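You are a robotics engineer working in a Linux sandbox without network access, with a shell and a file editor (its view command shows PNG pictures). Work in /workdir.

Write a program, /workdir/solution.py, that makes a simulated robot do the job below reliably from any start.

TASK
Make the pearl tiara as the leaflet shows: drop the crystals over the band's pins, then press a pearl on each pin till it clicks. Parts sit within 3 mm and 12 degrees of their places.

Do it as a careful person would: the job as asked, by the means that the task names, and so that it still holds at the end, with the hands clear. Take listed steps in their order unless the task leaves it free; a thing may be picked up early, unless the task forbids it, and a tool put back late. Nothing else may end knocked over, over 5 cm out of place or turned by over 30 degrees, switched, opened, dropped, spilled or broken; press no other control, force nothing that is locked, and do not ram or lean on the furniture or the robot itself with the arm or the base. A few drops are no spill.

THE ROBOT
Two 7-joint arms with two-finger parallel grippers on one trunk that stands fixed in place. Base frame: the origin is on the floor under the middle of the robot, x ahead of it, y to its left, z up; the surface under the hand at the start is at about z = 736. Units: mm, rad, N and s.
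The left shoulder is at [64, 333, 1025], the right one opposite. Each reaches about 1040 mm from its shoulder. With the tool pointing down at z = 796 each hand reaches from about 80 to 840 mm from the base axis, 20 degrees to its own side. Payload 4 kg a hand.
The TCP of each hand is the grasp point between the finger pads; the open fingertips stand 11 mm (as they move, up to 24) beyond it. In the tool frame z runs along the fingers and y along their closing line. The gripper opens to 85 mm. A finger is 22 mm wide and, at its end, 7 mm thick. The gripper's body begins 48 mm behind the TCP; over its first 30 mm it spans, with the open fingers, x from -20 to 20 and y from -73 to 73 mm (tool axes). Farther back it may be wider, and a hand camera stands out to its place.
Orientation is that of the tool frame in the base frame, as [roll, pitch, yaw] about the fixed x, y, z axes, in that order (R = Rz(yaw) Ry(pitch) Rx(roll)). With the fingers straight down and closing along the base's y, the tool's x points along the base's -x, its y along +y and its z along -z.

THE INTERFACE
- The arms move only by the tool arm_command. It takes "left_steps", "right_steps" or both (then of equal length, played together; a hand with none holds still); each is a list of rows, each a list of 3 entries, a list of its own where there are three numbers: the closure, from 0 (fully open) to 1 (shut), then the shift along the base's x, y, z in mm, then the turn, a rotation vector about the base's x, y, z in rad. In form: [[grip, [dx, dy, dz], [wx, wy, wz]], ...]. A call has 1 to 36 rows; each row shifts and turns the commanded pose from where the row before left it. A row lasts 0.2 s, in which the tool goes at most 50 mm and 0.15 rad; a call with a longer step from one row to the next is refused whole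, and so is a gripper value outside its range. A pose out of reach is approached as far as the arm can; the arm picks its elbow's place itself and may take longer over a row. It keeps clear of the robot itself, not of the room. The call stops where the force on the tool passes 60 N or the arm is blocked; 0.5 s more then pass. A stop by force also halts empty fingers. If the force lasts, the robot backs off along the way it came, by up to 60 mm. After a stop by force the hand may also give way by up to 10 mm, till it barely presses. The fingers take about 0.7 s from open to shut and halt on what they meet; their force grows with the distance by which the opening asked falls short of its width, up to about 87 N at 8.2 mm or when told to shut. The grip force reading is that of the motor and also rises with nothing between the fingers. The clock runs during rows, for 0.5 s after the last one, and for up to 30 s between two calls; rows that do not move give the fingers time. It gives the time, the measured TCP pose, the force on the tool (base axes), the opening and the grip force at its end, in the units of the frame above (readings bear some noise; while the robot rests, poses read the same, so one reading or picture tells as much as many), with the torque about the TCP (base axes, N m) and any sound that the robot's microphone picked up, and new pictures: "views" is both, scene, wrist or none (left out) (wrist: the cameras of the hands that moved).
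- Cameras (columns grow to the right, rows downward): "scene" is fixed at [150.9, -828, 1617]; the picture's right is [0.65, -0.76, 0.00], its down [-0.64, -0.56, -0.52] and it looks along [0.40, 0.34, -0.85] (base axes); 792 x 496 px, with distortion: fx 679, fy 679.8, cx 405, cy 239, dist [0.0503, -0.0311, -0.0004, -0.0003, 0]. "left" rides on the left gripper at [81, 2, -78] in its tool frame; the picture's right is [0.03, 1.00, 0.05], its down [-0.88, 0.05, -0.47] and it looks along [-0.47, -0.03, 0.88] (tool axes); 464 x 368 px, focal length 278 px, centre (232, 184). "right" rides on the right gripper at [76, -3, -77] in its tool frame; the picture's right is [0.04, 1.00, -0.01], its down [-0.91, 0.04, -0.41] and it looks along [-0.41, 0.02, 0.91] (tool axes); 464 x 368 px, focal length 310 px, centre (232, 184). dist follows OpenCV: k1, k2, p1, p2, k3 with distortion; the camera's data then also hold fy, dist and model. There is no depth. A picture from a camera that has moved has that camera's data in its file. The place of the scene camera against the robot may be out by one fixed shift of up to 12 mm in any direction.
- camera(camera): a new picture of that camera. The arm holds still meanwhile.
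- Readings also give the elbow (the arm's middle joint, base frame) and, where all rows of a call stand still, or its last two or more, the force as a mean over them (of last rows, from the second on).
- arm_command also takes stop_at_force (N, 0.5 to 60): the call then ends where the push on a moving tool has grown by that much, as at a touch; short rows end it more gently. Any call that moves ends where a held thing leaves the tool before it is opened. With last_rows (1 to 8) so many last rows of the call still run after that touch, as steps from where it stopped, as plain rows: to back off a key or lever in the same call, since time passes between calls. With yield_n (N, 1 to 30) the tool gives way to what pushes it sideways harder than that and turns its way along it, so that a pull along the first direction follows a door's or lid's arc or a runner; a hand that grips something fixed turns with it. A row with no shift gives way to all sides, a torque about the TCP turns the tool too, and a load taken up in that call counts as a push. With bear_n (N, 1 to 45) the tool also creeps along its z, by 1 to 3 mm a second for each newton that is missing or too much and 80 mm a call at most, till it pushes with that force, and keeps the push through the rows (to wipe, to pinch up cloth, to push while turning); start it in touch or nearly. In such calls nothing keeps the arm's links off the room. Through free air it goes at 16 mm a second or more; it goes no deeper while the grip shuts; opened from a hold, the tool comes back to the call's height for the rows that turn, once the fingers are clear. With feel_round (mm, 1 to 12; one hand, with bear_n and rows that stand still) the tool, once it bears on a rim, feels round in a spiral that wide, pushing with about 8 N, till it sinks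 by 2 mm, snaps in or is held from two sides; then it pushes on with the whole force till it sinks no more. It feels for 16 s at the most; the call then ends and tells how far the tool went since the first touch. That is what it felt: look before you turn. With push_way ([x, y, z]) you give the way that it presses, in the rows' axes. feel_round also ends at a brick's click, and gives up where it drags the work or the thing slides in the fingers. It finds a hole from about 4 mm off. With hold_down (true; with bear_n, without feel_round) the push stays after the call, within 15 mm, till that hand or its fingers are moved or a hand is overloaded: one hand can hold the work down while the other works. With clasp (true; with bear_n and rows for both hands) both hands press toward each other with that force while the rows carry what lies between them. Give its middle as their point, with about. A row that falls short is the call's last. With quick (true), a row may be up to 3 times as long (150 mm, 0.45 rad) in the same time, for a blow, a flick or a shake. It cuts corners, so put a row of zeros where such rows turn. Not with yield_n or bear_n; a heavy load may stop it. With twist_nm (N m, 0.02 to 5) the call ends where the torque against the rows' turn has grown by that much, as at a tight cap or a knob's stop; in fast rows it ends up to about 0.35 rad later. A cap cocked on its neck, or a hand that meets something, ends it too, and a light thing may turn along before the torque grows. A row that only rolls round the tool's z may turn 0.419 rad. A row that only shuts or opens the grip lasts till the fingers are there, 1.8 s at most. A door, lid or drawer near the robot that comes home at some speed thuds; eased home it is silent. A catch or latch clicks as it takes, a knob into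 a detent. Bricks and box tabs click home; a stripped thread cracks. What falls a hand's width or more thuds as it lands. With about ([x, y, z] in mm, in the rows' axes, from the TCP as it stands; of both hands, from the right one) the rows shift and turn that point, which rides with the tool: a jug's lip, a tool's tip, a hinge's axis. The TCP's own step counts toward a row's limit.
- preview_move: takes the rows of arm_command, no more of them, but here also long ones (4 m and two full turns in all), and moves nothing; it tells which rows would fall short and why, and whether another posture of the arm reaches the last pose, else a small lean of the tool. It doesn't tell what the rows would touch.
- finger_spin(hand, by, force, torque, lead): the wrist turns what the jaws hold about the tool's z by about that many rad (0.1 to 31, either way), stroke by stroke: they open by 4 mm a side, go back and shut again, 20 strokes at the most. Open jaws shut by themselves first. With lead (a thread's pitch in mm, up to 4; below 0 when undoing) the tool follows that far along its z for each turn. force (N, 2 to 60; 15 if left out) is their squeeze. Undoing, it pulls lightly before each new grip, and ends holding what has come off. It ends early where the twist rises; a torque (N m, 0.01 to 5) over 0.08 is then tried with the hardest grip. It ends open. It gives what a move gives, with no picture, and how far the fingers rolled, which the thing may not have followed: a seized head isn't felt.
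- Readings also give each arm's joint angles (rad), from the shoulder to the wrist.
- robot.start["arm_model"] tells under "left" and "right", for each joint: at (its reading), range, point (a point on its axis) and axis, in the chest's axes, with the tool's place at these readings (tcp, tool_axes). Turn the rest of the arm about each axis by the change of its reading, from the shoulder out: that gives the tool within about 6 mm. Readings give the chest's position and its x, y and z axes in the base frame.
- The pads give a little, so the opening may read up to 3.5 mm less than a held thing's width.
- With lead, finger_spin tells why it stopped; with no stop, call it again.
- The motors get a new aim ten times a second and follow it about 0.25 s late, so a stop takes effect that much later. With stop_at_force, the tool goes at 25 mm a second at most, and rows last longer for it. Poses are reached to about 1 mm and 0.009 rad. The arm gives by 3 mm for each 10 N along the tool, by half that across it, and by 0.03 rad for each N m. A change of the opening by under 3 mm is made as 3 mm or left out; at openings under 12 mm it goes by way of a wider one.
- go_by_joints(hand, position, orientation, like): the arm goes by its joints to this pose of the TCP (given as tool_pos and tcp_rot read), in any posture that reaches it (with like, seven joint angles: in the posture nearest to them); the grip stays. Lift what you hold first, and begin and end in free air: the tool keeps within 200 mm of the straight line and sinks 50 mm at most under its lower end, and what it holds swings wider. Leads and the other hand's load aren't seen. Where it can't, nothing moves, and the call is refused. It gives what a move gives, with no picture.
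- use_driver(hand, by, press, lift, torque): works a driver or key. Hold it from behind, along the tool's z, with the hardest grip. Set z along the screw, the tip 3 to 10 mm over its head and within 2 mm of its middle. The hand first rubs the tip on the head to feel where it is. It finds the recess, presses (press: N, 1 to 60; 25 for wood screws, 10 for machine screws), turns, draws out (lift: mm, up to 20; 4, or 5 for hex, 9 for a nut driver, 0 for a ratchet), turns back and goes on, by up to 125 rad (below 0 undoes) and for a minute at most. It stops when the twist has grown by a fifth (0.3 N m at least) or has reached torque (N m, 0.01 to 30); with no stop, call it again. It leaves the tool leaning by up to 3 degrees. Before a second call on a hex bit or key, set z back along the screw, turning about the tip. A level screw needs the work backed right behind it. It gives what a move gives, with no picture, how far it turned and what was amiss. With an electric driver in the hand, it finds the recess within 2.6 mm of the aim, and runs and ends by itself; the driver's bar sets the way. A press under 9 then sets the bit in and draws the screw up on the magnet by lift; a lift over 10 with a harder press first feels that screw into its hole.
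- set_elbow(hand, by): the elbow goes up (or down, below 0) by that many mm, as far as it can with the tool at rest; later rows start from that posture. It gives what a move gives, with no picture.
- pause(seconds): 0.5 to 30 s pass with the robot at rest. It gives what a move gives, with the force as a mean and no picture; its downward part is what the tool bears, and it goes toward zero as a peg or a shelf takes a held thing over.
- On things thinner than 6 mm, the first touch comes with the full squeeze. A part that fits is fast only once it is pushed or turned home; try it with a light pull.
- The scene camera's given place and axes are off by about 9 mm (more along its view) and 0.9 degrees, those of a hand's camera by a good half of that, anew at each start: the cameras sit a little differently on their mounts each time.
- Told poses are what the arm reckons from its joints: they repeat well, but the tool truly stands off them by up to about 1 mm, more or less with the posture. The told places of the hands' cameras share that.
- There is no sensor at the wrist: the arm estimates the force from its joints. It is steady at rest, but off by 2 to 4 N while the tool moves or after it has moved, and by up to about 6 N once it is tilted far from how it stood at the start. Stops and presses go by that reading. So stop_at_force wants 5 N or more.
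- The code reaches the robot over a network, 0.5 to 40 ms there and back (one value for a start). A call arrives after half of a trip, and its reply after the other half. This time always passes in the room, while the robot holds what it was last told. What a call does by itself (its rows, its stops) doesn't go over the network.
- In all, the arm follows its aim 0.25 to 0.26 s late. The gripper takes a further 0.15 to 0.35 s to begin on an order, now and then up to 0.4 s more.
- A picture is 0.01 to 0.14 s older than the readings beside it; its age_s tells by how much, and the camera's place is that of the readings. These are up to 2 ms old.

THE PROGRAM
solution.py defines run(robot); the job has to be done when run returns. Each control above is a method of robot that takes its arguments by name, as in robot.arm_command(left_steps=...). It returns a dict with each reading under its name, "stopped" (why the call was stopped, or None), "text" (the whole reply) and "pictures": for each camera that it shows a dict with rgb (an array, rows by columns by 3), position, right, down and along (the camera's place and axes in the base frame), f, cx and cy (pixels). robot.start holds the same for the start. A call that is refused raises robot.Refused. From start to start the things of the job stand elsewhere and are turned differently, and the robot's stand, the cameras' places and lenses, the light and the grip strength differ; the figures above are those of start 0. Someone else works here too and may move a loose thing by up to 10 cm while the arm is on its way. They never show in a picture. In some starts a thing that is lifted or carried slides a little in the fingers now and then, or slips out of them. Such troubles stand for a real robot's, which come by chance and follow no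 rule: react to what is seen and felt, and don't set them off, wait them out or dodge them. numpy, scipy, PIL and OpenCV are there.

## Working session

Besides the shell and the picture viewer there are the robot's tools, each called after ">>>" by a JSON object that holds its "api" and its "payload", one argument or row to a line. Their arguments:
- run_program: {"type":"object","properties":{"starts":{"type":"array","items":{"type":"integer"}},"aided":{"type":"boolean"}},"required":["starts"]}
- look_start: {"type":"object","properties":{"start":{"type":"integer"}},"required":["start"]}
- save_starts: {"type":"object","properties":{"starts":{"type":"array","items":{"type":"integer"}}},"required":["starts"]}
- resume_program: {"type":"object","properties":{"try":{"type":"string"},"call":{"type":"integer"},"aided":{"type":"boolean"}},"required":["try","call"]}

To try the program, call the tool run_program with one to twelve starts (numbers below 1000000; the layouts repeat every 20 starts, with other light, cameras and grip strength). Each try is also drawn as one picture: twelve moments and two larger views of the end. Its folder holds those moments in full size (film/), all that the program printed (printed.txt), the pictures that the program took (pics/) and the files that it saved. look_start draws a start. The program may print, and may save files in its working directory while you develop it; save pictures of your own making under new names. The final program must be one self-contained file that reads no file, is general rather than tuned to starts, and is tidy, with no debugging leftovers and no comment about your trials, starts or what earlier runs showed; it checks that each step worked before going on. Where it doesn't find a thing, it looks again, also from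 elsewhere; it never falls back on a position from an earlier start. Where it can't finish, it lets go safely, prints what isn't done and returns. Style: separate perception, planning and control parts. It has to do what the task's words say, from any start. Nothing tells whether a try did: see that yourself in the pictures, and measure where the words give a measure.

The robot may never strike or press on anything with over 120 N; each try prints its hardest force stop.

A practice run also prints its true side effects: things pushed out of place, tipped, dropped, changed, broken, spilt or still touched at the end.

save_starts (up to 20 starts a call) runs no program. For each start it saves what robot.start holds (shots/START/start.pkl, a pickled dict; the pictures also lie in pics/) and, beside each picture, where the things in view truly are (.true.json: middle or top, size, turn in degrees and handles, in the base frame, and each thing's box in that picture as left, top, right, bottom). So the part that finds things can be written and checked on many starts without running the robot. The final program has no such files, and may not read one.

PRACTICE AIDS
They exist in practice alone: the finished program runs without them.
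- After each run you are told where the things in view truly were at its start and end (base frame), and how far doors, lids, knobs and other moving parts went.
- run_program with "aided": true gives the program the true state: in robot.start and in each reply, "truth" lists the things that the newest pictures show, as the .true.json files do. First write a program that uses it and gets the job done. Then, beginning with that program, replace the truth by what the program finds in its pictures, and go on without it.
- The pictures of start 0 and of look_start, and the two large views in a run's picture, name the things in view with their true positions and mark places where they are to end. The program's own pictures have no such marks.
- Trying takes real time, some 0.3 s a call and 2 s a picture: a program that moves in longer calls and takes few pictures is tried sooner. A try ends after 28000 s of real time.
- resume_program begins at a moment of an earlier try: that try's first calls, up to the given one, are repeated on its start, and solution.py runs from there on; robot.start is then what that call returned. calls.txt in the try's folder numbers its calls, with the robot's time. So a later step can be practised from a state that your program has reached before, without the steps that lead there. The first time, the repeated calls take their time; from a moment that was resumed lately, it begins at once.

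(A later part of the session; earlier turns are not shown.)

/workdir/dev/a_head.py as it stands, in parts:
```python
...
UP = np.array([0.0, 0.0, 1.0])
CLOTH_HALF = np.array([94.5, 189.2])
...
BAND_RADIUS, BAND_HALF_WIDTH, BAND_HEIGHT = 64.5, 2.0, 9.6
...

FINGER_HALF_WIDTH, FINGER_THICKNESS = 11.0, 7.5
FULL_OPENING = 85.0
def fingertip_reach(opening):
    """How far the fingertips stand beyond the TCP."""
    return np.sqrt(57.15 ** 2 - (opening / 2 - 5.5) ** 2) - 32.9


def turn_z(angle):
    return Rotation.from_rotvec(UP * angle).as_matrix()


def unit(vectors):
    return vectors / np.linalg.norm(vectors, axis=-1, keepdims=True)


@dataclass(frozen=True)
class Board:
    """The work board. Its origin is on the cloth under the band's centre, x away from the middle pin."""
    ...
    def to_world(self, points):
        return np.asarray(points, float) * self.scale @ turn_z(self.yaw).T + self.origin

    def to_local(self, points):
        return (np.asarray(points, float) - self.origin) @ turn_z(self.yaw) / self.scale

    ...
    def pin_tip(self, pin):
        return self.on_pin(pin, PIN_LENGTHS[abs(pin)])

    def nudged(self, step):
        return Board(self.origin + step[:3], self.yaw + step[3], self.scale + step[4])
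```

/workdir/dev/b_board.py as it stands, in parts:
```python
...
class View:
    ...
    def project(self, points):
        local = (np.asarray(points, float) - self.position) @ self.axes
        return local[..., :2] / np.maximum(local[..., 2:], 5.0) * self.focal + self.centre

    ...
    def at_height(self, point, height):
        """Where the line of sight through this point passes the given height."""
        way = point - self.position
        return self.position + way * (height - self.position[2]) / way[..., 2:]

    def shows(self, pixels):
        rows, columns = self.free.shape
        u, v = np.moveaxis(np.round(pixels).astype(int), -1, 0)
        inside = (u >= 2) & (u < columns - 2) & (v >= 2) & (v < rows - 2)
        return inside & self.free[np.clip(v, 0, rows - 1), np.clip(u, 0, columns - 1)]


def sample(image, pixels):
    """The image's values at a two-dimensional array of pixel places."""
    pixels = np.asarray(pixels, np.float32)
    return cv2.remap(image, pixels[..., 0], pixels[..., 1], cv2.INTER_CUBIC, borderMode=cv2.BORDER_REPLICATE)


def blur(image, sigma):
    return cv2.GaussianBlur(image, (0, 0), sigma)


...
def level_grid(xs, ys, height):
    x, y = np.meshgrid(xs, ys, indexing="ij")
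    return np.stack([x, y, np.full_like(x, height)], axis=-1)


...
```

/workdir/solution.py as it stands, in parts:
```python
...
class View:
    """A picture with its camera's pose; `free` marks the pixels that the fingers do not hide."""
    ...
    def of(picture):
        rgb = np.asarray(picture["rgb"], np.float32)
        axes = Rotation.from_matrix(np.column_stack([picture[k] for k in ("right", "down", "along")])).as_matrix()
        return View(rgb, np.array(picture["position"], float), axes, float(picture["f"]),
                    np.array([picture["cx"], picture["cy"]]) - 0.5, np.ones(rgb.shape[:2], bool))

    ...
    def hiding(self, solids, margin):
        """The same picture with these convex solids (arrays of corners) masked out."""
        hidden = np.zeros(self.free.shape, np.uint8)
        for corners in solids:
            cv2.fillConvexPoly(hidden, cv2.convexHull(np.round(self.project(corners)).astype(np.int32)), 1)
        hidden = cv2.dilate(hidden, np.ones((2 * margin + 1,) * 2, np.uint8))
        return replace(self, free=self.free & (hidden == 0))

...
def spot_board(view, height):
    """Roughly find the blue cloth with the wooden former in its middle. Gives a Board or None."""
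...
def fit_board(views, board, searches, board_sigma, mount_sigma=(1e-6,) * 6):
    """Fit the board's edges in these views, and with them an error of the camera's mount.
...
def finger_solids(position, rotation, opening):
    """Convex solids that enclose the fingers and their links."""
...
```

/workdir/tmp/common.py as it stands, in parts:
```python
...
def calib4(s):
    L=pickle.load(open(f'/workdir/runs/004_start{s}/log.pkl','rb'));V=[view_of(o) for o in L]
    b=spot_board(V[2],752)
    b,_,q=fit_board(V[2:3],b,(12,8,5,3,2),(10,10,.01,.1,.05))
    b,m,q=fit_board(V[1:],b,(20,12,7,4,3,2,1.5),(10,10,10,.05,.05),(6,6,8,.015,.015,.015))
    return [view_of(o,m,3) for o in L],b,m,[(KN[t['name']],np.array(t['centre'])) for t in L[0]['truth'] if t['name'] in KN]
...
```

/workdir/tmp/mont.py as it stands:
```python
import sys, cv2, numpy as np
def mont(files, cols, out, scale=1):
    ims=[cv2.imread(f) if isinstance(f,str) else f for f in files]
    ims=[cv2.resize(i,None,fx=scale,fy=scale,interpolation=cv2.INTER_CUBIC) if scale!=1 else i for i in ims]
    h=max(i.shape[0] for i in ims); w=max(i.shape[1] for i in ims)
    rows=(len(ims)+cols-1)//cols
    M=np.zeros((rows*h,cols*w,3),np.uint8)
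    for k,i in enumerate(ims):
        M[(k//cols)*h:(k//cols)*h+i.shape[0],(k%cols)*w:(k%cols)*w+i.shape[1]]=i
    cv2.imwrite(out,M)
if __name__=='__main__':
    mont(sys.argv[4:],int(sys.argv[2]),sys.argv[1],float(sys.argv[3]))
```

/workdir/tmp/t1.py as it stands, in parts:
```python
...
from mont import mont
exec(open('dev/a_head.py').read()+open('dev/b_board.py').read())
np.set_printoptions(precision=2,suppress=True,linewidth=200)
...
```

View /workdir/tmp/a.png

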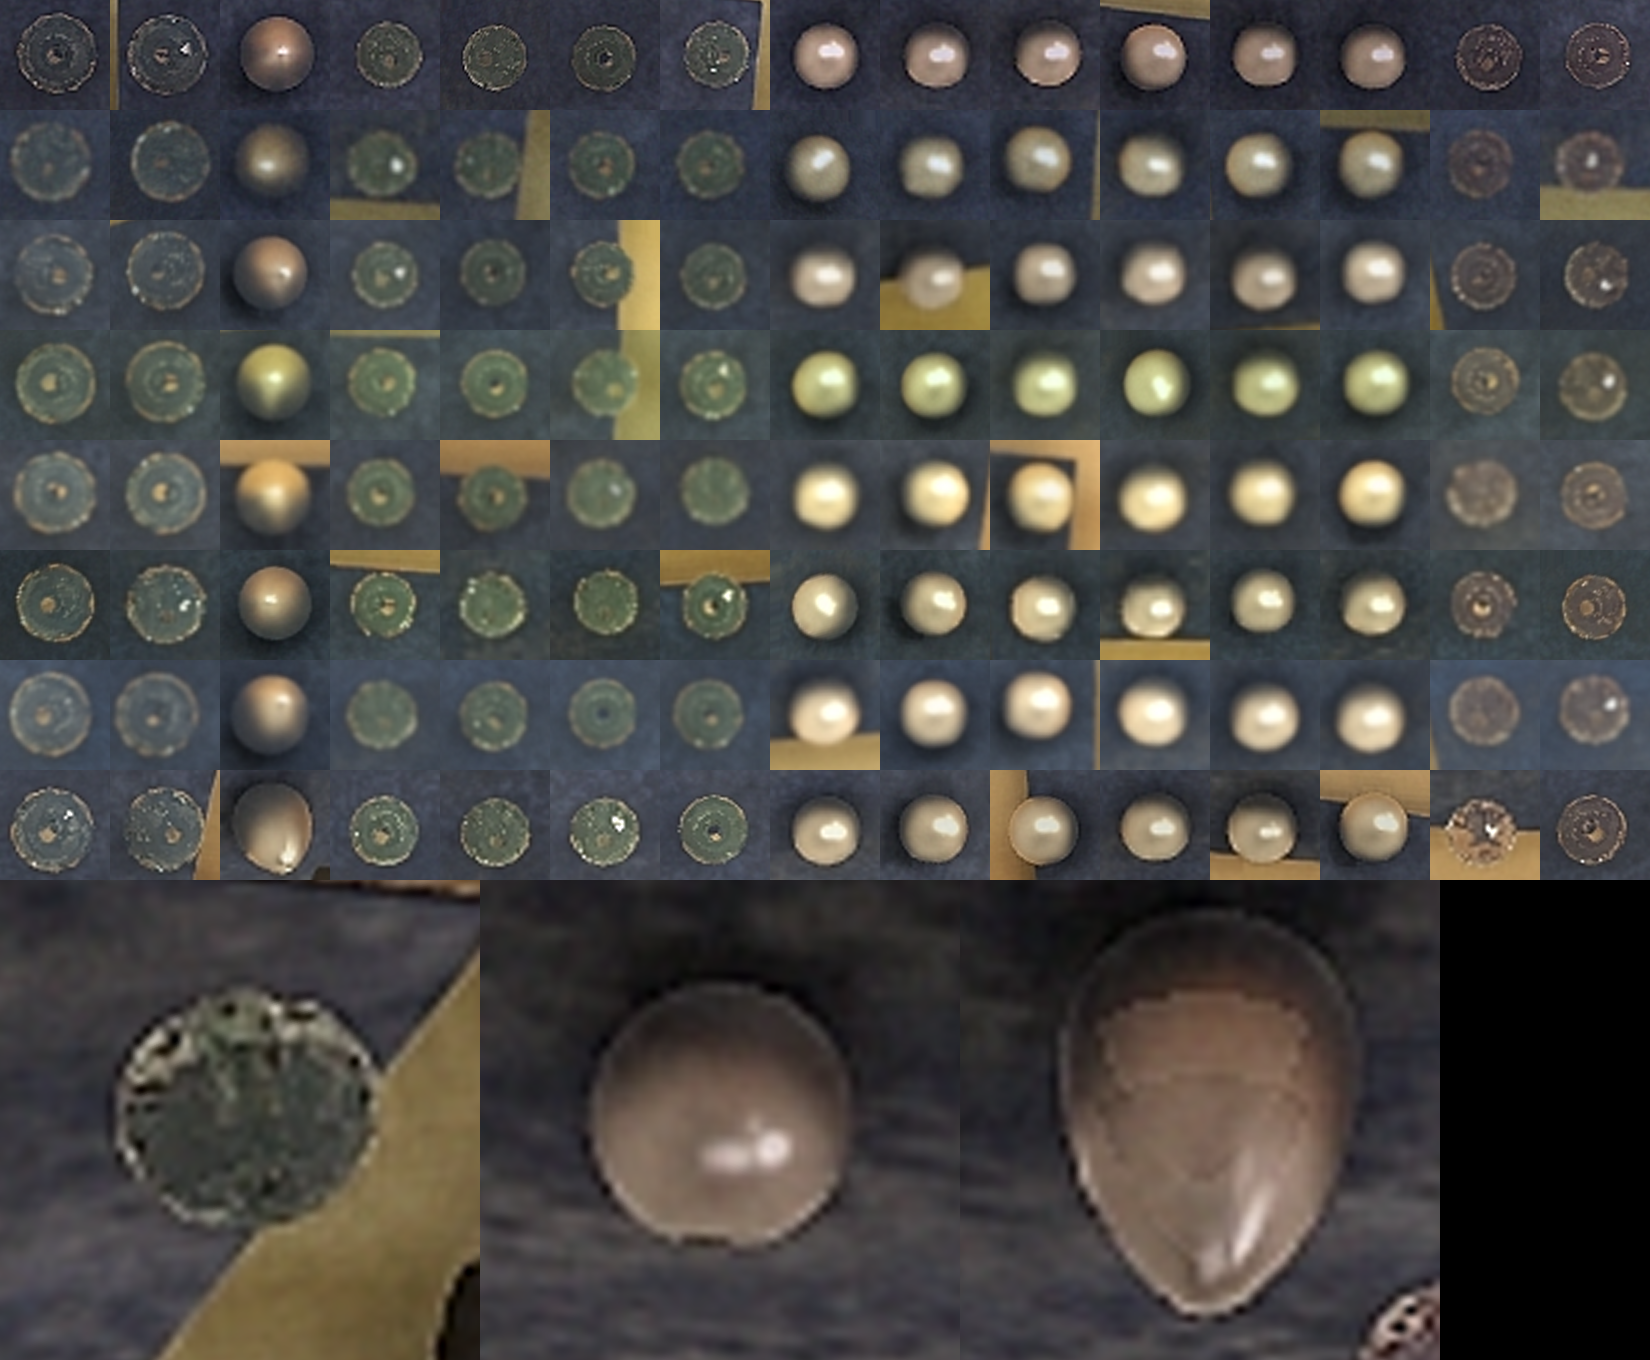

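```bash
cd /workdir && python3 - <<'E'
s=open('dev/a_head.py').read()
s=s.replace('''FINGER_HALF_WIDTH, FINGER''','''

@dataclass(frozen=True, eq=False)
class Kind:
    """A kind of bead; `profile` holds (radius, height) pairs, counted from the middle of its widest girth."""
    name: str
    is_pearl: bool
    profile: np.ndarray

    @property
    def radius(self):
        return self.profile[:, 0].max()

    @property
    def foot(self):
        return -self.profile[:, 1].min()

    @property
    def height(self):
        return np.ptp(self.profile[:, 1])


def barrel(radius, half_axis, half_height):
    heights = np.linspace(-half_height, half_height, 25)
    return np.column_stack([radius * np.sqrt(1 - (heights / half_axis) ** 2), heights])


GREEN = Kind("green crystal", False, barrel(6.5, 5.7, 4.75))
PINK = Kind("pink crystal", False, barrel(6.5, 5.7, 4.75))
BLUE = Kind("blue crystal", False, barrel(7.95, 7.2, 6.1))
PEARL = Kind("round pearl", True, barrel(6.55, 6.55, 6.0))
DROP = Kind("drop pearl", True, np.vstack([barrel(7.55, 7.55, 6.9)[:17], [(6.3, 5.0), (4.7, 8.4), (2.6, 11.7), (0.8, 13.4)]]))

FINGER_HALF_WIDTH, FINGER''')
open('dev/a_head.py','w').write(s)
E
cat > dev/c_beads.py <<'E'
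def outline(view, centres, kind, scale, count=48):
    """Points on the outline of an upright bead as this view sees it, and their outward directions."""
    sight = unit(centres - view.position)
    across = unit(np.cross(view.axes[:, 1], sight))[..., None, :]
    down = np.cross(sight[..., None, :], across)
    angles = np.arange(count)[:, None] * 2 * np.pi / count
    outward = np.cos(angles) * across + np.sin(angles) * down
    rises = np.linspace(-1, 1, 41)
    extents = (kind.profile @ [np.sqrt(1 - rises ** 2), rises]).max(axis=0) * scale
    return centres[..., None, :] + outward * np.interp(outward[..., 2:], rises, extents), outward


def before_cloth(view, board, points):
    """Whether these points are seen against bare cloth."""
    local = board.to_local(view.at_height(points, board.origin[2]))[..., :2]
    return (np.abs(local) < CLOTH_HALF - 1.0).all(axis=-1) & (np.linalg.norm(local, axis=-1) > BAND_RADIUS + 3)


def rim_contrast(view, warmth, board, centres, kind):
    """How evenly, from 0 to 1, a bead at each of these centres stands out from the cloth all round."""
    points, outward = outline(view, centres, kind, board.scale, 24)
    outer = view.project(points + 1.3 * outward)
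    usable = view.shows(outer) & before_cloth(view, board, points + 1.6 * outward)
    step = sample(warmth, view.project(points - (2.0 if kind.is_pearl else 0.5) * outward)) - sample(warmth, outer)
    return (np.tanh(step / 0.15) * usable).sum(axis=-1) / np.maximum(usable.sum(axis=-1), 17)


def warmth_of(view):
    return blur(np.log(view.rgb @ np.float32([0.6, 0.4, 0.0]) + 8), 0.7)


def fit_outline(view, centre, kind, scale, search):
    """Shift a bead across the line of sight till its outline lies on edges. Gives its centre and the fit, 0 to 1."""
    image = blur(np.log(view.rgb + 12), 0.6)
    for span, step in ((search, 0.25), (0.5, 0.04)):
        points, outward = outline(view, centre, kind, scale)
        offsets = np.arange(-1.5 * span - 0.5, 1.5 * span + 0.55, 0.05)
        spokes = points[:, None] + outward[:, None] * offsets[:, None]
        sideways = np.roll(outward, len(outward) // 4, axis=0)

        def change(way):
            ahead, behind = (sample(image, view.project(spokes + k * way[:, None])) for k in (0.3, -0.3))
            return np.linalg.norm(ahead - behind, axis=-1)

        evidence = np.tanh(np.maximum(change(outward) - change(sideways), 0) / 0.4) * view.shows(view.project(spokes))
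        steps = np.arange(-span, span + step / 2, step)
        shifts = (steps[:, None, None] * outward[0] + steps[None, :, None] * sideways[0]).reshape(-1, 3)
        scores = np.mean([np.interp(shifts @ way, offsets, row) for way, row in zip(outward, evidence)], axis=0)
        centre = centre + shifts[scores.argmax()]
    return centre, scores.max()


def bead_candidates(view, board):
    cells = level_grid(*(np.arange(-half, half, 1.0) for half in CLOTH_HALF), PEARL.foot)
    grid = board.to_world(cells)
    steep = unit(view.position - grid)[..., 2] > 0.7
    usable = steep & view.shows(view.project(grid)) & (np.linalg.norm(cells[..., :2], axis=-1) > BAND_RADIUS + 8)
    warmth, centres = warmth_of(view), grid[usable]
    if not len(centres):
        return []
    scores = np.zeros(usable.shape, np.float32)
    scores[usable] = np.concatenate([np.max([rim_contrast(view, warmth, board, part, kind) for kind in (GREEN, BLUE, PEARL)], axis=0)
                                     for part in np.array_split(centres, len(centres) // 4000 + 1)])
    peaks = (scores > 0.4) & (scores == cv2.dilate(scores, np.ones((17, 17), np.uint8)))
    return list(zip(grid[peaks], scores[peaks]))


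E
cat > tmp/t3.py <<'E'
from common import *
rows=[]
for s in (0,2,4,7,9,13,17,18):
    V,b,m,T=calib4(s);t0=time.time()
    for j in (3,4,5,6,7,11):
        v=V[j];w=warmth_of(v);C=bead_candidates(v,b);hit=set()
        for P,sc in C:
            d=[np.linalg.norm(v.at_height(Q,P[2])-P) for k,Q in T];i=int(np.argmin(d));k=T[i][0] if d[i]<5 else 'none'
            if d[i]<5: hit.add(i)
            near=P+level_grid(np.arange(-2.5,2.6,.25),np.arange(-2.5,2.6,.25),0.).reshape(-1,3)
            rc=[rim_contrast(v,w,b,near,K).max() for K in (GREEN,BLUE,PEARL)]
            fo=[fit_outline(v,P,K,b.scale,2.5) for K in (GREEN,BLUE,PEARL,DROP)]
            c=max(fo,key=lambda f:f[1])[0]
            _,o=outline(v,c,GREEN,b.scale)
            inn=sample(v.rgb,v.project(c+o[:,None]*np.arange(2,5.1,.5)[:,None])).reshape(-1,3)
            pts=c+o[:,None]*np.arange(10,15.1,1)[:,None];ok=before_cloth(v,b,pts)&v.shows(v.project(pts))
            out=sample(v.rgb,v.project(pts))[ok]
            rows.append(dict(s=s,j=j,k=k,sc=sc,rc=rc,fo=[f[1] for f in fo],inn=np.median(inn,0),hi=np.percentile(inn,75,axis=0),out=np.median(out,0),loc=b.to_local(P),ang=np.degrees(np.arccos(unit(v.position-P)[2]))))
        for i,(k,Q) in enumerate(T):
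            if i not in hit and unit(v.position-Q)[2]>.72 and v.shows(v.project(outline(v,Q,BLUE,1.2)[0])).all(): print('miss',s,j,k,b.to_local(Q))
    print(s,time.time()-t0)
pickle.dump(rows,open('tmp/rows.pkl','wb'))
for k in ('none','green','pink','blue','pearl','drop'):
    R=[r for r in rows if r['k']==k];print(k,len(R))
    f=lambda g:np.percentile([g(r) for r in R],[0,5,50,95,100])
    L=lambda r:np.log(r['inn']/r['out'])
    print('  rc',f(lambda r:max(r['rc'])),'fo',f(lambda r:max(r['fo'])),'lum',f(lambda r:np.log(r['hi']/r['out'])[0]))
    print('  R-G',f(lambda r:L(r)[0]-L(r)[1]),'G-B',f(lambda r:L(r)[1]-L(r)[2]),'big',f(lambda r:r['fo'][1]-r['fo'][0]),'drop',f(lambda r:r['fo'][3]-r['fo'][2]))
for r in rows:
    if r['k']=='none' and max(r['rc'])>.55: print(r['s'],r['j'],r['loc'],np.array(r['rc']),np.array(r['fo']))
E
python3 tmp/t3.py
```

```text
0 6.217837810516357
2 4.803196430206299
4 5.4725751876831055
7 4.371314525604248
9 5.038703203201294
13 5.628483057022095
17 4.229806184768677
18 4.7871716022491455
none 792
  rc [0.4  0.41 0.47 0.6  0.99] fo [0.03 0.05 0.11 0.21 0.49] lum [-0.22  0.01  0.14  1.02  1.23]
  R-G [-0.06 -0.02  0.01  0.24  0.38] G-B [-0.11 -0.02  0.02  0.57  0.95] big [-0.16 -0.05 -0.    0.06  0.11] drop [-0.26 -0.05 -0.    0.05  0.11]
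green 74
  rc [0.66 0.82 0.98 0.99 1.  ] fo [0.2  0.32 0.48 0.74 0.84] lum [0.25 0.26 0.38 0.54 0.56]
  R-G [-0.05 -0.04 -0.01  0.02  0.04] G-B [0.24 0.25 0.29 0.33 0.35] big [-0.53 -0.44 -0.19 -0.1  -0.05] drop [-0.46 -0.43 -0.2  -0.09 -0.02]
pink 39
  rc [0.51 0.71 0.98 0.99 0.99] fo [0.21 0.27 0.45 0.68 0.77] lum [0.32 0.34 0.47 0.58 0.85]
  R-G [0.15 0.16 0.19 0.27 0.27] G-B [0.1  0.13 0.17 0.2  0.25] big [-0.49 -0.44 -0.18 -0.06 -0.04] drop [-0.45 -0.41 -0.18 -0.06 -0.02]
blue 42
  rc [0.66 0.91 0.98 1.   1.  ] fo [0.26 0.34 0.48 0.73 0.83] lum [0.25 0.25 0.37 0.48 0.56]
  R-G [-0.03 -0.02  0.    0.05  0.06] G-B [0.08 0.09 0.14 0.16 0.17] big [0.05 0.09 0.2  0.37 0.41] drop [0.01 0.03 0.09 0.2  0.25]
pearl 113
  rc [0.66 0.85 1.   1.   1.  ] fo [0.25 0.52 0.76 0.88 0.94] lum [1.04 1.13 1.28 1.4  1.46]
  R-G [0.09 0.13 0.17 0.23 0.24] G-B [0.25 0.27 0.34 0.42 0.43] big [-0.6  -0.47 -0.39 -0.2  -0.04] drop [-0.52 -0.47 -0.37 -0.23 -0.02]
drop 19
  rc [0.7  0.73 1.   1.   1.  ] fo [0.23 0.28 0.54 0.86 0.88] lum [0.63 0.87 1.21 1.36 1.41]
  R-G [0.12 0.17 0.22 0.3  0.32] G-B [0.19 0.27 0.4  0.49 0.51] big [-0.13 -0.08  0.07  0.27  0.32] drop [-0.12 -0.02  0.06  0.33  0.42]
0 3 [-83.5 -48.2   6. ] [0.39 0.29 0.59] [0.08 0.18 0.1  0.17]
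0 3 [  68.5 -152.2    6. ] [0.38 0.4  0.62] [0.18 0.15 0.18 0.16]
0 3 [  82.5 -124.2    6. ] [0.37 0.29 0.59] [0.18 0.17 0.16 0.09]
0 4 [-48.5 -62.2   6. ] [0.48 0.42 0.6 ] [0.11 0.15 0.13 0.16]
0 4 [ 52.5 -51.2   6. ] [0.35 0.3  0.57] [0.11 0.19 0.12 0.19]
0 4 [ 68.5 -26.2   6. ] [0.38 0.35 0.57] [0.1  0.19 0.09 0.13]
0 6 [-50.5  59.8   6. ] [0.38 0.33 0.56] [0.12 0.13 0.1  0.14]
0 7 [-73.5 109.8   6. ] [0.39 0.61 0.52] [0.16 0.19 0.18 0.18]
0 7 [-69.5  98.8   6. ] [0.45 0.43 0.61] [0.13 0.13 0.11 0.12]
0 7 [-65.5  87.8   6. ] [0.49 0.4  0.57] [0.12 0.12 0.12 0.13]
0 7 [-28.5 127.8   6. ] [0.59 0.48 0.57] [0.08 0.07 0.09 0.08]
0 7 [  4.5 120.8   6. ] [0.39 0.29 0.56] [0.1  0.12 0.1  0.08]
0 11 [-83.5   9.8   6. ] [0.52 0.42 0.72] [0.26 0.21 0.27 0.19]
0 11 [-81.5 -46.2   6. ] [0.53 0.39 0.56] [0.18 0.18 0.17 0.18]
0 11 [-75.5  -6.2   6. ] [0.51 0.31 0.65] [0.27 0.28 0.29 0.29]
0 11 [-73.5  49.8   6. ] [0.61 0.55 0.56] [0.17 0.08 0.18 0.1 ]
0 11 [-47.5 -61.2   6. ] [0.55 0.34 0.6 ] [0.19 0.19 0.2  0.19]
0 11 [-29.5  67.8   6. ] [0.28 0.56 0.26] [0.3  0.22 0.3  0.22]
0 11 [-7.5 82.8  6. ] [0.47 0.39 0.6 ] [0.11 0.2  0.13 0.2 ]
0 11 [26.5 67.8  6. ] [0.52 0.33 0.56] [0.24 0.21 0.28 0.22]
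0 11 [75.5 11.8  6. ] [0.44 0.37 0.57] [0.08 0.06 0.05 0.1 ]
2 3 [-77.5  -8.2   6. ] [0.44 0.34 0.58] [0.08 0.09 0.08 0.08]
2 3 [  69.5 -151.2    6. ] [0.4  0.34 0.6 ] [0.07 0.04 0.06 0.04]
2 3 [  78.5 -176.2    6. ] [0.5  0.36 0.65] [0.11 0.06 0.09 0.07]
2 7 [-80.5 118.8   6. ] [0.39 0.3  0.56] [0.1  0.12 0.1  0.11]
2 11 [-83.5   9.8   6. ] [0.4  0.39 0.62] [0.19 0.15 0.19 0.16]
2 11 [-66.5  86.8   6. ] [0.51 0.38 0.71] [0.12 0.11 0.12 0.09]
2 11 [-54.5  69.8   6. ] [0.39 0.23 0.6 ] [0.11 0.1  0.09 0.1 ]
2 11 [-41.5  87.8   6. ] [0.42 0.32 0.59] [0.11 0.07 0.1  0.08]
2 11 [-13.5  90.8   6. ] [0.51 0.4  0.59] [0.08 0.09 0.08 0.09]
4 3 [-84.5   8.8   6. ] [0.5  0.36 0.63] [0.12 0.16 0.18 0.16]
4 3 [-80.5  -1.2   6. ] [0.41 0.39 0.6 ] [0.09 0.09 0.09 0.09]
4 3 [  58.5 -135.2    6. ] [0.4  0.3  0.56] [0.06 0.06 0.06 0.07]
4 3 [  73.5 -161.2    6. ] [0.35 0.18 0.55] [0.13 0.17 0.13 0.17]
4 3 [  77.5 -176.2    6. ] [0.42 0.34 0.58] [0.1  0.13 0.1  0.11]
4 3 [  81.5 -124.2    6. ] [0.47 0.39 0.66] [0.14 0.12 0.14 0.07]
4 4 [ 52.5 -51.2   6. ] [0.38 0.25 0.57] [0.07 0.14 0.07 0.14]
4 7 [-75.5 115.8   6. ] [0.38 0.33 0.6 ] [0.1  0.1  0.1  0.08]
4 7 [-73.5 161.8   6. ] [0.66 0.49 0.67] [0.13 0.09 0.11 0.09]
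4 7 [-56.5 131.8   6. ] [0.38 0.33 0.63] [0.1  0.1  0.09 0.1 ]
4 7 [-39.5 141.8   6. ] [0.34 0.24 0.56] [0.09 0.08 0.08 0.07]
4 7 [  9.5 154.8   6. ] [0.51 0.26 0.57] [0.06 0.05 0.06 0.04]
4 11 [-83.5   9.8   6. ] [0.49 0.35 0.68] [0.19 0.18 0.18 0.18]
4 11 [-68.5  45.8   6. ] [0.4  0.57 0.44] [0.18 0.22 0.18 0.22]
4 11 [-55.5  68.8   6. ] [0.38 0.43 0.63] [0.11 0.11 0.1  0.13]
4 11 [  81.5 -122.2    6. ] [0.44 0.33 0.57] [0.05 0.09 0.05 0.04]
7 3 [-83.5 -49.2   6. ] [0.38 0.32 0.55] [0.09 0.13 0.09 0.13]
7 3 [-77.5  -9.2   6. ] [0.41 0.3  0.55] [0.08 0.05 0.08 0.08]
7 3 [  77.5 -176.2    6. ] [0.42 0.31 0.63] [0.06 0.06 0.07 0.05]
7 3 [  82.5 -124.2    6. ] [0.38 0.3  0.56] [0.11 0.08 0.1  0.03]
7 7 [-55.5 130.8   6. ] [0.47 0.31 0.64] [0.06 0.06 0.06 0.05]
7 7 [-52.5 117.8   6. ] [0.51 0.31 0.58] [0.09 0.07 0.09 0.08]
7 11 [-83.5   9.8   6. ] [0.48 0.41 0.71] [0.18 0.16 0.16 0.14]
7 11 [-81.5 -47.2   6. ] [0.44 0.34 0.59] [0.15 0.13 0.13 0.14]
7 11 [-79.5  58.8   6. ] [0.36 0.29 0.56] [0.07 0.1  0.08 0.11]
7 11 [-73.5  38.8   6. ] [0.42 0.35 0.56] [0.2  0.22 0.2  0.19]
7 11 [-47.5 -60.2   6. ] [0.45 0.31 0.57] [0.21 0.19 0.21 0.2 ]
7 11 [-0.5 72.8  6. ] [0.49 0.35 0.56] [0.18 0.13 0.16 0.14]
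7 11 [71.5 25.8  6. ] [0.45 0.42 0.55] [0.05 0.05 0.06 0.06]
9 3 [-84.5   8.8   6. ] [0.5  0.41 0.61] [0.15 0.12 0.15 0.12]
9 3 [-80.5  -2.2   6. ] [0.45 0.43 0.6 ] [0.09 0.06 0.07 0.06]
9 7 [-34.5 148.8   6. ] [0.45 0.33 0.63] [0.07 0.07 0.08 0.08]
9 7 [-29.5 125.8   6. ] [0.42 0.28 0.55] [0.08 0.07 0.07 0.05]
9 7 [ -7.5 142.8   6. ] [0.35 0.2  0.55] [0.08 0.08 0.08 0.07]
9 7 [  9.5 154.8   6. ] [0.49 0.33 0.59] [0.08 0.04 0.08 0.05]
9 7 [ 51.5 133.8   6. ] [0.44 0.28 0.58] [0.08 0.08 0.09 0.12]
9 11 [-83.5   9.8   6. ] [0.5  0.43 0.71] [0.17 0.17 0.17 0.17]
9 11 [-82.5 -47.2   6. ] [0.42 0.35 0.58] [0.17 0.16 0.15 0.15]
9 11 [-77.5  -5.2   6. ] [0.42 0.35 0.6 ] [0.23 0.24 0.23 0.25]
9 11 [-73.5  39.8   6. ] [0.53 0.3  0.59] [0.16 0.17 0.18 0.18]
9 11 [-56.5  58.8   6. ] [0.39 0.25 0.56] [0.15 0.11 0.16 0.1 ]
9 11 [25.5 68.8  6. ] [0.59 0.36 0.67] [0.2  0.16 0.18 0.15]
13 3 [-77.5  92.8   6. ] [0.49 0.27 0.57] [0.12 0.09 0.12 0.1 ]
13 3 [  81.5 -124.2    6. ] [0.35 0.24 0.57] [0.19 0.19 0.2  0.17]
13 4 [-84.5   9.8   6. ] [0.43 0.35 0.57] [0.12 0.16 0.11 0.16]
13 4 [-42.5  87.8   6. ] [0.49 0.39 0.61] [0.1  0.09 0.11 0.06]
13 4 [  81.5 -124.2    6. ] [0.44 0.25 0.65] [0.2  0.18 0.19 0.16]
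13 6 [-55.5 180.8   6. ] [0.38 0.26 0.56] [0.17 0.19 0.17 0.19]
13 6 [60.5 40.8  6. ] [0.47 0.31 0.58] [0.12 0.14 0.12 0.14]
13 7 [-35.5 149.8   6. ] [0.4  0.35 0.58] [0.11 0.11 0.1  0.11]
13 7 [-27.5 173.8   6. ] [0.44 0.42 0.7 ] [0.2  0.18 0.21 0.14]
13 7 [  8.5 154.8   6. ] [0.41 0.32 0.6 ] [0.09 0.08 0.08 0.11]
13 11 [-83.5   8.8   6. ] [0.42 0.29 0.6 ] [0.24 0.19 0.23 0.19]
13 11 [-81.5 -47.2   6. ] [0.56 0.34 0.58] [0.19 0.2  0.17 0.19]
13 11 [70.5 24.8  6. ] [0.53 0.38 0.59] [0.09 0.15 0.1  0.15]
17 3 [  77.5 -175.2    6. ] [0.43 0.33 0.58] [0.13 0.12 0.15 0.09]
17 3 [  82.5 -124.2    6. ] [0.49 0.39 0.7 ] [0.15 0.15 0.14 0.07]
17 4 [  81.5 -123.2    6. ] [0.37 0.19 0.57] [0.13 0.17 0.13 0.14]
17 7 [-53.5 172.8   6. ] [0.44 0.48 0.64] [0.09 0.07 0.09 0.07]
17 7 [74.5 14.8  6. ] [0.39 0.31 0.62] [0.04 0.04 0.04 0.08]
17 11 [-86.5  64.8   6. ] [0.41 0.37 0.58] [0.09 0.09 0.09 0.07]
17 11 [-83.5   9.8   6. ] [0.5  0.39 0.68] [0.18 0.15 0.18 0.15]
17 11 [-77.5  -5.2   6. ] [0.44 0.3  0.57] [0.2  0.22 0.19 0.21]
17 11 [-72.5  38.8   6. ] [0.51 0.3  0.59] [0.14 0.18 0.15 0.21]
17 11 [-54.5  68.8   6. ] [0.34 0.27 0.58] [0.1  0.11 0.09 0.07]
17 11 [74.5 10.8  6. ] [0.37 0.26 0.57] [0.06 0.12 0.05 0.1 ]
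18 3 [-78.5 -10.2   6. ] [0.52 0.36 0.68] [0.11 0.08 0.11 0.08]
18 3 [  53.5 -181.2    6. ] [0.43 0.43 0.57] [0.12 0.11 0.13 0.11]
18 3 [  61.5 -140.2    6. ] [0.48 0.27 0.62] [0.07 0.1  0.08 0.1 ]
18 4 [ 51.5 -51.2   6. ] [0.42 0.23 0.59] [0.12 0.18 0.11 0.16]
18 4 [  62.5 -140.2    6. ] [0.45 0.26 0.56] [0.1  0.08 0.1  0.07]
18 4 [  73.5 -161.2    6. ] [0.41 0.28 0.59] [0.13 0.16 0.13 0.19]
18 4 [  82.5 -124.2    6. ] [0.42 0.34 0.6 ] [0.16 0.13 0.15 0.04]
18 5 [ 62.5 171.8   6. ] [0.95 0.73 0.99] [0.49 0.33 0.49 0.23]
18 6 [-52.5  58.8   6. ] [0.35 0.32 0.55] [0.08 0.16 0.09 0.12]
18 6 [-46.5 166.8   6. ] [0.39 0.32 0.57] [0.1  0.11 0.09 0.1 ]
18 7 [-57.5 123.8   6. ] [0.4  0.39 0.58] [0.09 0.08 0.09 0.07]
18 7 [-30.5 126.8   6. ] [0.47 0.37 0.56] [0.09 0.07 0.07 0.08]
18 7 [ -1.5 130.8   6. ] [0.5  0.26 0.61] [0.11 0.13 0.11 0.13]
18 11 [-83.5   7.8   6. ] [0.61 0.52 0.72] [0.24 0.21 0.22 0.2 ]
18 11 [-81.5 -48.2   6. ] [0.54 0.32 0.61] [0.17 0.18 0.17 0.16]
18 11 [-78.5  -2.2   6. ] [0.56 0.34 0.59] [0.16 0.23 0.16 0.21]
18 11 [-47.5 -62.2   6. ] [0.45 0.38 0.55] [0.09 0.15 0.1  0.11]
```

```bash
cd /workdir && python3 - <<'E'
s=open('dev/c_beads.py').read()
s=s[:s.index('def bead_candidates')]+'''@dataclass(frozen=True, eq=False)
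class Bead:
    """A bead that was seen; `evidence` is over SURE for one that is beyond doubt."""
    kind: Kind
    centre: np.ndarray
    evidence: float


DOUBTFUL, SURE = 0.9, 1.15


def tint(view, board, centre):
    """A bead's colour against the cloth round it, as log ratios: its median, and the red of its brighter parts."""
    outward = outline(view, centre, GREEN, board.scale)[1][:, None]
    inside, around = (centre + outward * radii[:, None] for radii in (np.arange(2, 5.1, 0.5), np.arange(10, 15.1)))
    colours = []
    for points in (inside, around):
        pixels = view.project(points)
        usable = view.shows(pixels) & before_cloth(view, board, points)
        colours.append(np.maximum(sample(view.rgb, pixels), 1)[usable | ~usable.any()])
    cloth = np.median(colours[1], axis=0)
    return np.log(np.median(colours[0], axis=0) / cloth), np.log(np.percentile(colours[0][:, 0], 75) / cloth[0])


def identify(view, warmth, board, centre):
    """Tell the kind and the exact place of a bead that lies about here on the cloth."""
    fits = {kind: fit_outline(view, centre, kind, board.scale, 2.0) for kind in (GREEN, BLUE, PEARL, DROP)}
    fits[PINK] = fits[GREEN]
    (red, green, blue), shine = tint(view, board, max(fits.values(), key=lambda fit: fit[1])[0])
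    if shine > 0.78:
        kind = DROP if fits[DROP][1] > fits[PEARL][1] - 0.1 else PEARL
    elif red - green > 0.1:
        kind = PINK
    else:
        kind = BLUE if (0.21 - green + blue) + 0.3 * (fits[BLUE][1] - fits[GREEN][1]) > 0 else GREEN
    centre, fit = fits[kind]
    contrast = rim_contrast(view, warmth, board, centre[None], kind)[0]
    return Bead(kind, view.at_height(centre, board.origin[2] + kind.foot * board.scale), contrast + fit)


def find_beads(view, board, near=None, within=np.inf):
    """The beads that this view shows on the cloth, if asked only those near a place."""
    cells = level_grid(*(np.arange(-half, half, 1.0) for half in CLOTH_HALF), PEARL.foot)
    grid = board.to_world(cells)
    usable = view.shows(view.project(grid)) & (unit(view.position - grid)[..., 2] > 0.62)
    usable &= np.linalg.norm(cells[..., :2], axis=-1) > BAND_RADIUS + 7
    if near is not None:
        usable &= level_distance(grid, near) < within
    if not usable.any():
        return []
    warmth, scores = warmth_of(view), np.zeros(usable.shape, np.float32)
    scores[usable] = np.concatenate([
        np.max([rim_contrast(view, warmth, board, part, kind) for kind in (GREEN, BLUE, PEARL)], axis=0)
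        for part in np.array_split(grid[usable], usable.sum() // 4000 + 1)])
    peaks = (scores > 0.55) & (scores == cv2.dilate(scores, np.ones((17, 17), np.uint8)))
    return distinct([identify(view, warmth, board, centre) for centre in grid[peaks]])


def distinct(beads):
    """The best sighting of each bead, the clearest first."""
    kept = []
    for bead in sorted(beads, key=lambda bead: -bead.evidence):
        if bead.evidence > DOUBTFUL and all(level_distance(bead.centre, other.centre) > 9 for other in kept):
            kept.append(bead)
    return kept


'''
open('dev/c_beads.py','w').write(s)
s=open('dev/a_head.py').read()
s=s.replace('''@dataclass(frozen=True)
class Board''','''def level_distance(a, b):
    return np.linalg.norm((a - b)[..., :2], axis=-1)


@dataclass(frozen=True)
class Board''')
open('dev/a_head.py','w').write(s)
E
cat > dev/d_plan.py <<'E'
# ======================================================================================
# Planning
# ======================================================================================

def tool_rotation(yaw, lean=0.0):
    """Fingers down, leaning forward about their closing line, then turned about the vertical."""
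    return turn_z(yaw) @ Rotation.from_rotvec([0.0, -lean, 0.0]).as_matrix() @ np.diag([-1.0, 1.0, -1.0])


E
cat > dev/e_hand.py <<'E'
# ======================================================================================
# Control
# ======================================================================================

class Hand:
    """The right arm with its gripper and camera."""

    def __init__(self, robot):
        self.robot, self.reading = robot, robot.start
        self.asked_opening = FULL_OPENING
        self.mount_error = np.zeros(6)
        camera = View.of(robot.start["pictures"]["right"])
        self.camera_place = self.to_tool(camera.position)
        self.camera_sight = self.rotation.T @ camera.axes[:, 2]

    @property
    def position(self):
        return np.array(self.reading["right_tool_pos"], float)

    @property
    def rotation(self):
        return Rotation.from_euler("xyz", self.reading["right_tcp_rot"]).as_matrix()

    @property
    def force(self):
        return np.array(self.reading["right_force"], float)

    @property
    def opening(self):
        return self.reading["right_grip_width"]

    @property
    def stopped(self):
        return bool(self.reading["stopped"])

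    def to_tool(self, point):
        return self.rotation.T @ (point - self.position)

    def to_world(self, point):
        return self.position + self.rotation @ point

    def play(self, shifts, turn=(0.0, 0.0, 0.0), **options):
        """Run these shifts as rows, with the turn spread over them."""
        shifts = np.diff(np.round(np.cumsum(shifts, axis=0), 1), axis=0, prepend=0)
        grip = float(np.clip(1 - self.asked_opening / FULL_OPENING, 0, 1))
        rows = [[grip, shift.tolist(), (np.asarray(turn) / len(shifts)).tolist()] for shift in shifts]
        self.reading = self.robot.arm_command(right_steps=rows, **options)

    def shift(self, way, turn=(0.0, 0.0, 0.0), pace=35.0, **options):
        """Go straight, by at most `pace` mm a row where the rows suffice."""
        count = int(np.clip(np.ceil(max(np.linalg.norm(way) / pace, np.linalg.norm(turn) / 0.14)), 1, 36))
        self.play([np.asarray(way, float) / count] * count, turn, **options)

    def move(self, target, rotation, point=(0.0, 0.0, 0.0), **options):
        """Bring a point of the tool to the target, with the tool turned as given."""
        turn = Rotation.from_matrix(rotation @ self.rotation.T).as_rotvec()
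        self.shift(target - rotation @ point - self.position, turn, **options)

    def grip(self, opening):
        self.asked_opening = opening
        self.play(np.zeros((2, 3)))

    def view_of(self, picture, margin):
        view = View.of(picture).nudged(self.mount_error)
        return view.hiding(finger_solids(self.position, self.rotation, self.opening), margin)

    def look(self, margin=3):
        self.play(np.zeros((1, 3)), views="wrist")
        return self.view_of(self.reading["pictures"]["right"], margin)

    def look_at(self, target, distance, rotation, margin=3):
        self.move(target, rotation, self.camera_place + distance * self.camera_sight)
        return self.look(margin)


E
cat > dev/x_log.py <<'E'
import pickle, sys
np.set_printoptions(precision=2,suppress=True,linewidth=200)
_out=open('out.txt','w',buffering=1)
_N=[0]
def dbg(*a): print(f'[{_N[0]}]',*[round(float(x),2) if isinstance(x,(float,np.floating)) else x for x in a],file=_out)
class Spy:
    def __init__(s,r): s._r=r; s.start=r.start; s.Refused=r.Refused; s._f=open('log.pks','wb'); pickle.dump((0,'start',{},r.start),s._f)
    def __getattr__(s,n):
        def f(**k):
            o=getattr(s._r,n)(**k); _N[0]+=1; pickle.dump((_N[0],n,k,o),s._f); s._f.flush(); return o
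        return f
def extra(h): return [l for l in h.reading['text'].split('\n') if not l.startswith(('left','right_','right joints','chest','time'))]
E
cat > dev/x_setup.py <<'E'
def setup(robot):
    h=Hand(Spy(robot)); rad=np.radians
    b=spot_board(h.view_of(robot.start['pictures']['right'],12),752)
    v=h.look_at(b.origin,330,tool_rotation(b.yaw),12); b=spot_board(v,752)
    b,_,q=fit_board([v],b,(12,8,5,3,2),(10,10,.01,.1,.05)); V=[v]
    for yaw,lean,d,t in ((0,0,190,(0,-110,0)),(0,20,170,(-15,0,10)),(-20,0,170,(-15,0,10)),(60,-12,170,(-15,0,10)),(130,0,170,(-15,0,10)),(90,20,170,(-15,0,10)),(0,0,190,(0,110,0))):
        V.append(h.look_at(b.to_world(t),d,tool_rotation(rad(yaw),rad(lean)),12))
    b,h.mount_error,q=fit_board(V,b,(20,12,7,4,3,2,1.5),(10,10,10,.05,.05),(6,6,8,.015,.015,.015))
    dbg(b,h.mount_error*[1,1,1,1e3,1e3,1e3],q)
    return h,b
def pick(h,b,xy,R,squeeze):
    P=np.r_[xy,b.origin[2]+5];tip=fingertip_reach(14);h.asked_opening=23
    h.move(P+60*UP,R,[0,0,tip]);h.move(P+22*UP,R,[0,0,tip]);v=h.look()
    bead=find_beads(v,b,P,10)[0];dbg('bead',bead.kind.name,bead.centre,bead.evidence)
    h.move(bead.centre,R,[0,0,tip-bead.kind.foot+1.5],pace=8)
    h.grip(2*bead.kind.radius-squeeze);v=h.look(0)
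    c,f=fit_outline(v,bead.centre,bead.kind,b.scale,2.0);c=v.at_height(c,bead.centre[2]);held=h.to_tool(c);dbg('held',held,f,'pre',h.to_tool(bead.centre),h.opening,h.reading['right_gripper_force'])
    h.shift(60*UP,pace=15)
    return bead.kind,held
def stage(h,b,kind,held,pin,R):
    tip=b.pin_tip(pin);P=tip+unit((b.origin-tip)*[1,1,0])*30;P[2]=b.origin[2]+60
    h.move(P,R,held,pace=25);P[2]=tip[2]+kind.foot+5;h.move(P,R,held,pace=15);v=h.look(0)
    c,f=fit_outline(v,h.to_world(held),kind,b.scale,2.0);held=h.to_tool(v.at_height(c,h.to_world(held)[2]));dbg('staged',held,f)
    b2,_,q=fit_board([v],b,(3,2,1.5),(2,2,2,.01,1e-6));dbg('local',b2.pin_tip(pin)-tip,q)
    return b2,held
E
cat dev/[a-e]_*.py dev/x_log.py dev/x_setup.py - > solution.py <<'E'
def run(robot):
    h,b=setup(robot)
    for xy,pin,sq,depth in (((481,-635),1,4,7),((493,-392),3,6,2.5)):
        R=tool_rotation(b.yaw+np.radians(90-24*pin))
        kind,held=pick(h,b,xy,R,sq); b2,held=stage(h,b,kind,held,pin,R)
        top=b2.pin_tip(pin)+kind.foot*UP
        for off in ((0,0),(.6,0),(-.6,0),(0,.6),(0,-.6),(1.2,0),(-1.2,0),(0,1.2),(0,-1.2),(0,1.8),(0,-1.8),(1.8,0),(-1.8,0),(0,0)):
            T=top+R@np.r_[off,0]
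            h.move(T+5*UP,R,held,pace=10);h.move(T+2*UP,R,held,pace=2);e0=R.T@(h.to_world(held)-top);f0=h.force
            h.shift(-(2+depth)*UP,pace=.6,stop_at_force=7)
            dbg(off,'from',e0,'to',R.T@(h.to_world(held)-top),'dF',R.T@(h.force-f0),h.stopped,h.opening,[e for e in extra(h) if 'stopped' not in e])
            h.shift((top[2]+5-h.to_world(held)[2])*UP,pace=3)
        v=h.look(0);c,f=fit_outline(v,h.to_world(held),kind,b.scale,2.0);dbg('after',h.to_tool(v.at_height(c,h.to_world(held)[2])),f)
        h.move(top+2*UP,R,held,pace=2);f0=h.force
        if kind.is_pearl:
            for k in range(18):
                h.shift(-1*UP,pace=.5);dbg('press',R.T@(h.to_world(held)-top),R.T@(h.force-f0),extra(h))
                if h.force[2]>25: break
        else: h.shift(-12*UP,pace=1,stop_at_force=7)
        h.look(0);h.grip(20);h.look(0);h.shift(40*UP,pace=10);h.look()
    dbg(h.reading.keys())
E
cat > tmp/last.sh <<'E'
ls -d /workdir/runs/* | tail -1
E
```

```text
(no output)
```

>>> {"api": "run_program", "payload": {
  "starts": [0],
  "aided": true
}}

```text
start 0: the program ran to its end; ended at 234 s after 181 calls; force stops 0; side effects: none; picture: runs/007_start0/film.png
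truly, at the start (base frame, mm): green tiara crystal middle [565.0, -375.0, 752.0], turned -177.0 degrees; green tiara crystal middle [571.0, -620.0, 752.0], turned 111.0 degrees; pink tiara crystal middle [510.0, -682.0, 752.0], turned 65.0 degrees; large blue tiara crystal middle [483.0, -667.0, 753.0], turned 92.0 degrees; large blue tiara crystal middle [422.0, -677.0, 753.0], turned 33.0 degrees; green tiara crystal middle [481.0, -635.0, 752.0], turned -10.0 degrees; pink tiara crystal middle [519.0, -353.0, 752.0], turned -46.0 degrees; green tiara crystal middle [476.0, -324.0, 752.0], turned -145.0 degrees; round tiara pearl middle [493.0, -392.0, 753.0], turned -54.0 degrees; round tiara pearl middle [603.0, -414.0, 753.0], turned 174.0 degrees; round tiara pearl middle [622.0, -368.0, 753.0], turned -105.0 degrees; tiara drop pearl middle [478.0, -370.0, 757.0], turned 41.0 degrees; round tiara pearl middle [430.0, -595.0, 753.0], turned -140.0 degrees; round tiara pearl middle [555.0, -668.0, 753.0], turned 152.0 degrees; round tiara pearl middle [539.0, -629.0, 753.0], turned 134.0 degrees; tiara band middle [506.0, -510.0, 768.0], turned -99.0 degrees
truly, at the end (base frame, mm): green tiara crystal middle [565.0, -375.0, 752.0], turned -177.0 degrees; green tiara crystal middle [571.0, -620.0, 752.0], turned 111.0 degrees; pink tiara crystal middle [511.0, -682.0, 752.0], turned 65.0 degrees; large blue tiara crystal middle [483.0, -667.0, 753.0], turned 92.0 degrees; large blue tiara crystal middle [422.0, -677.0, 753.0], turned 33.0 degrees; green tiara crystal middle [474.0, -479.0, 764.0], turned -24.0 degrees; pink tiara crystal middle [519.0, -353.0, 752.0], turned -46.0 degrees; green tiara crystal middle [476.0, -324.0, 752.0], turned -145.0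 degrees; round tiara pearl middle [518.0, -450.0, 765.0], turned -54.0 degrees; round tiara pearl middle [603.0, -414.0, 753.0], turned 174.0 degrees; round tiara pearl middle [622.0, -368.0, 753.0], turned -105.0 degrees; tiara drop pearl middle [475.0, -369.0, 757.0], turned 40.0 degrees; round tiara pearl middle [430.0, -595.0, 753.0], turned -140.0 degrees; round tiara pearl middle [555.0, -668.0, 753.0], turned 152.0 degrees; round tiara pearl middle [539.0, -629.0, 753.0], turned 134.0 degrees; tiara band middle [506.0, -510.0, 768.0], turned -98.0 degrees
```

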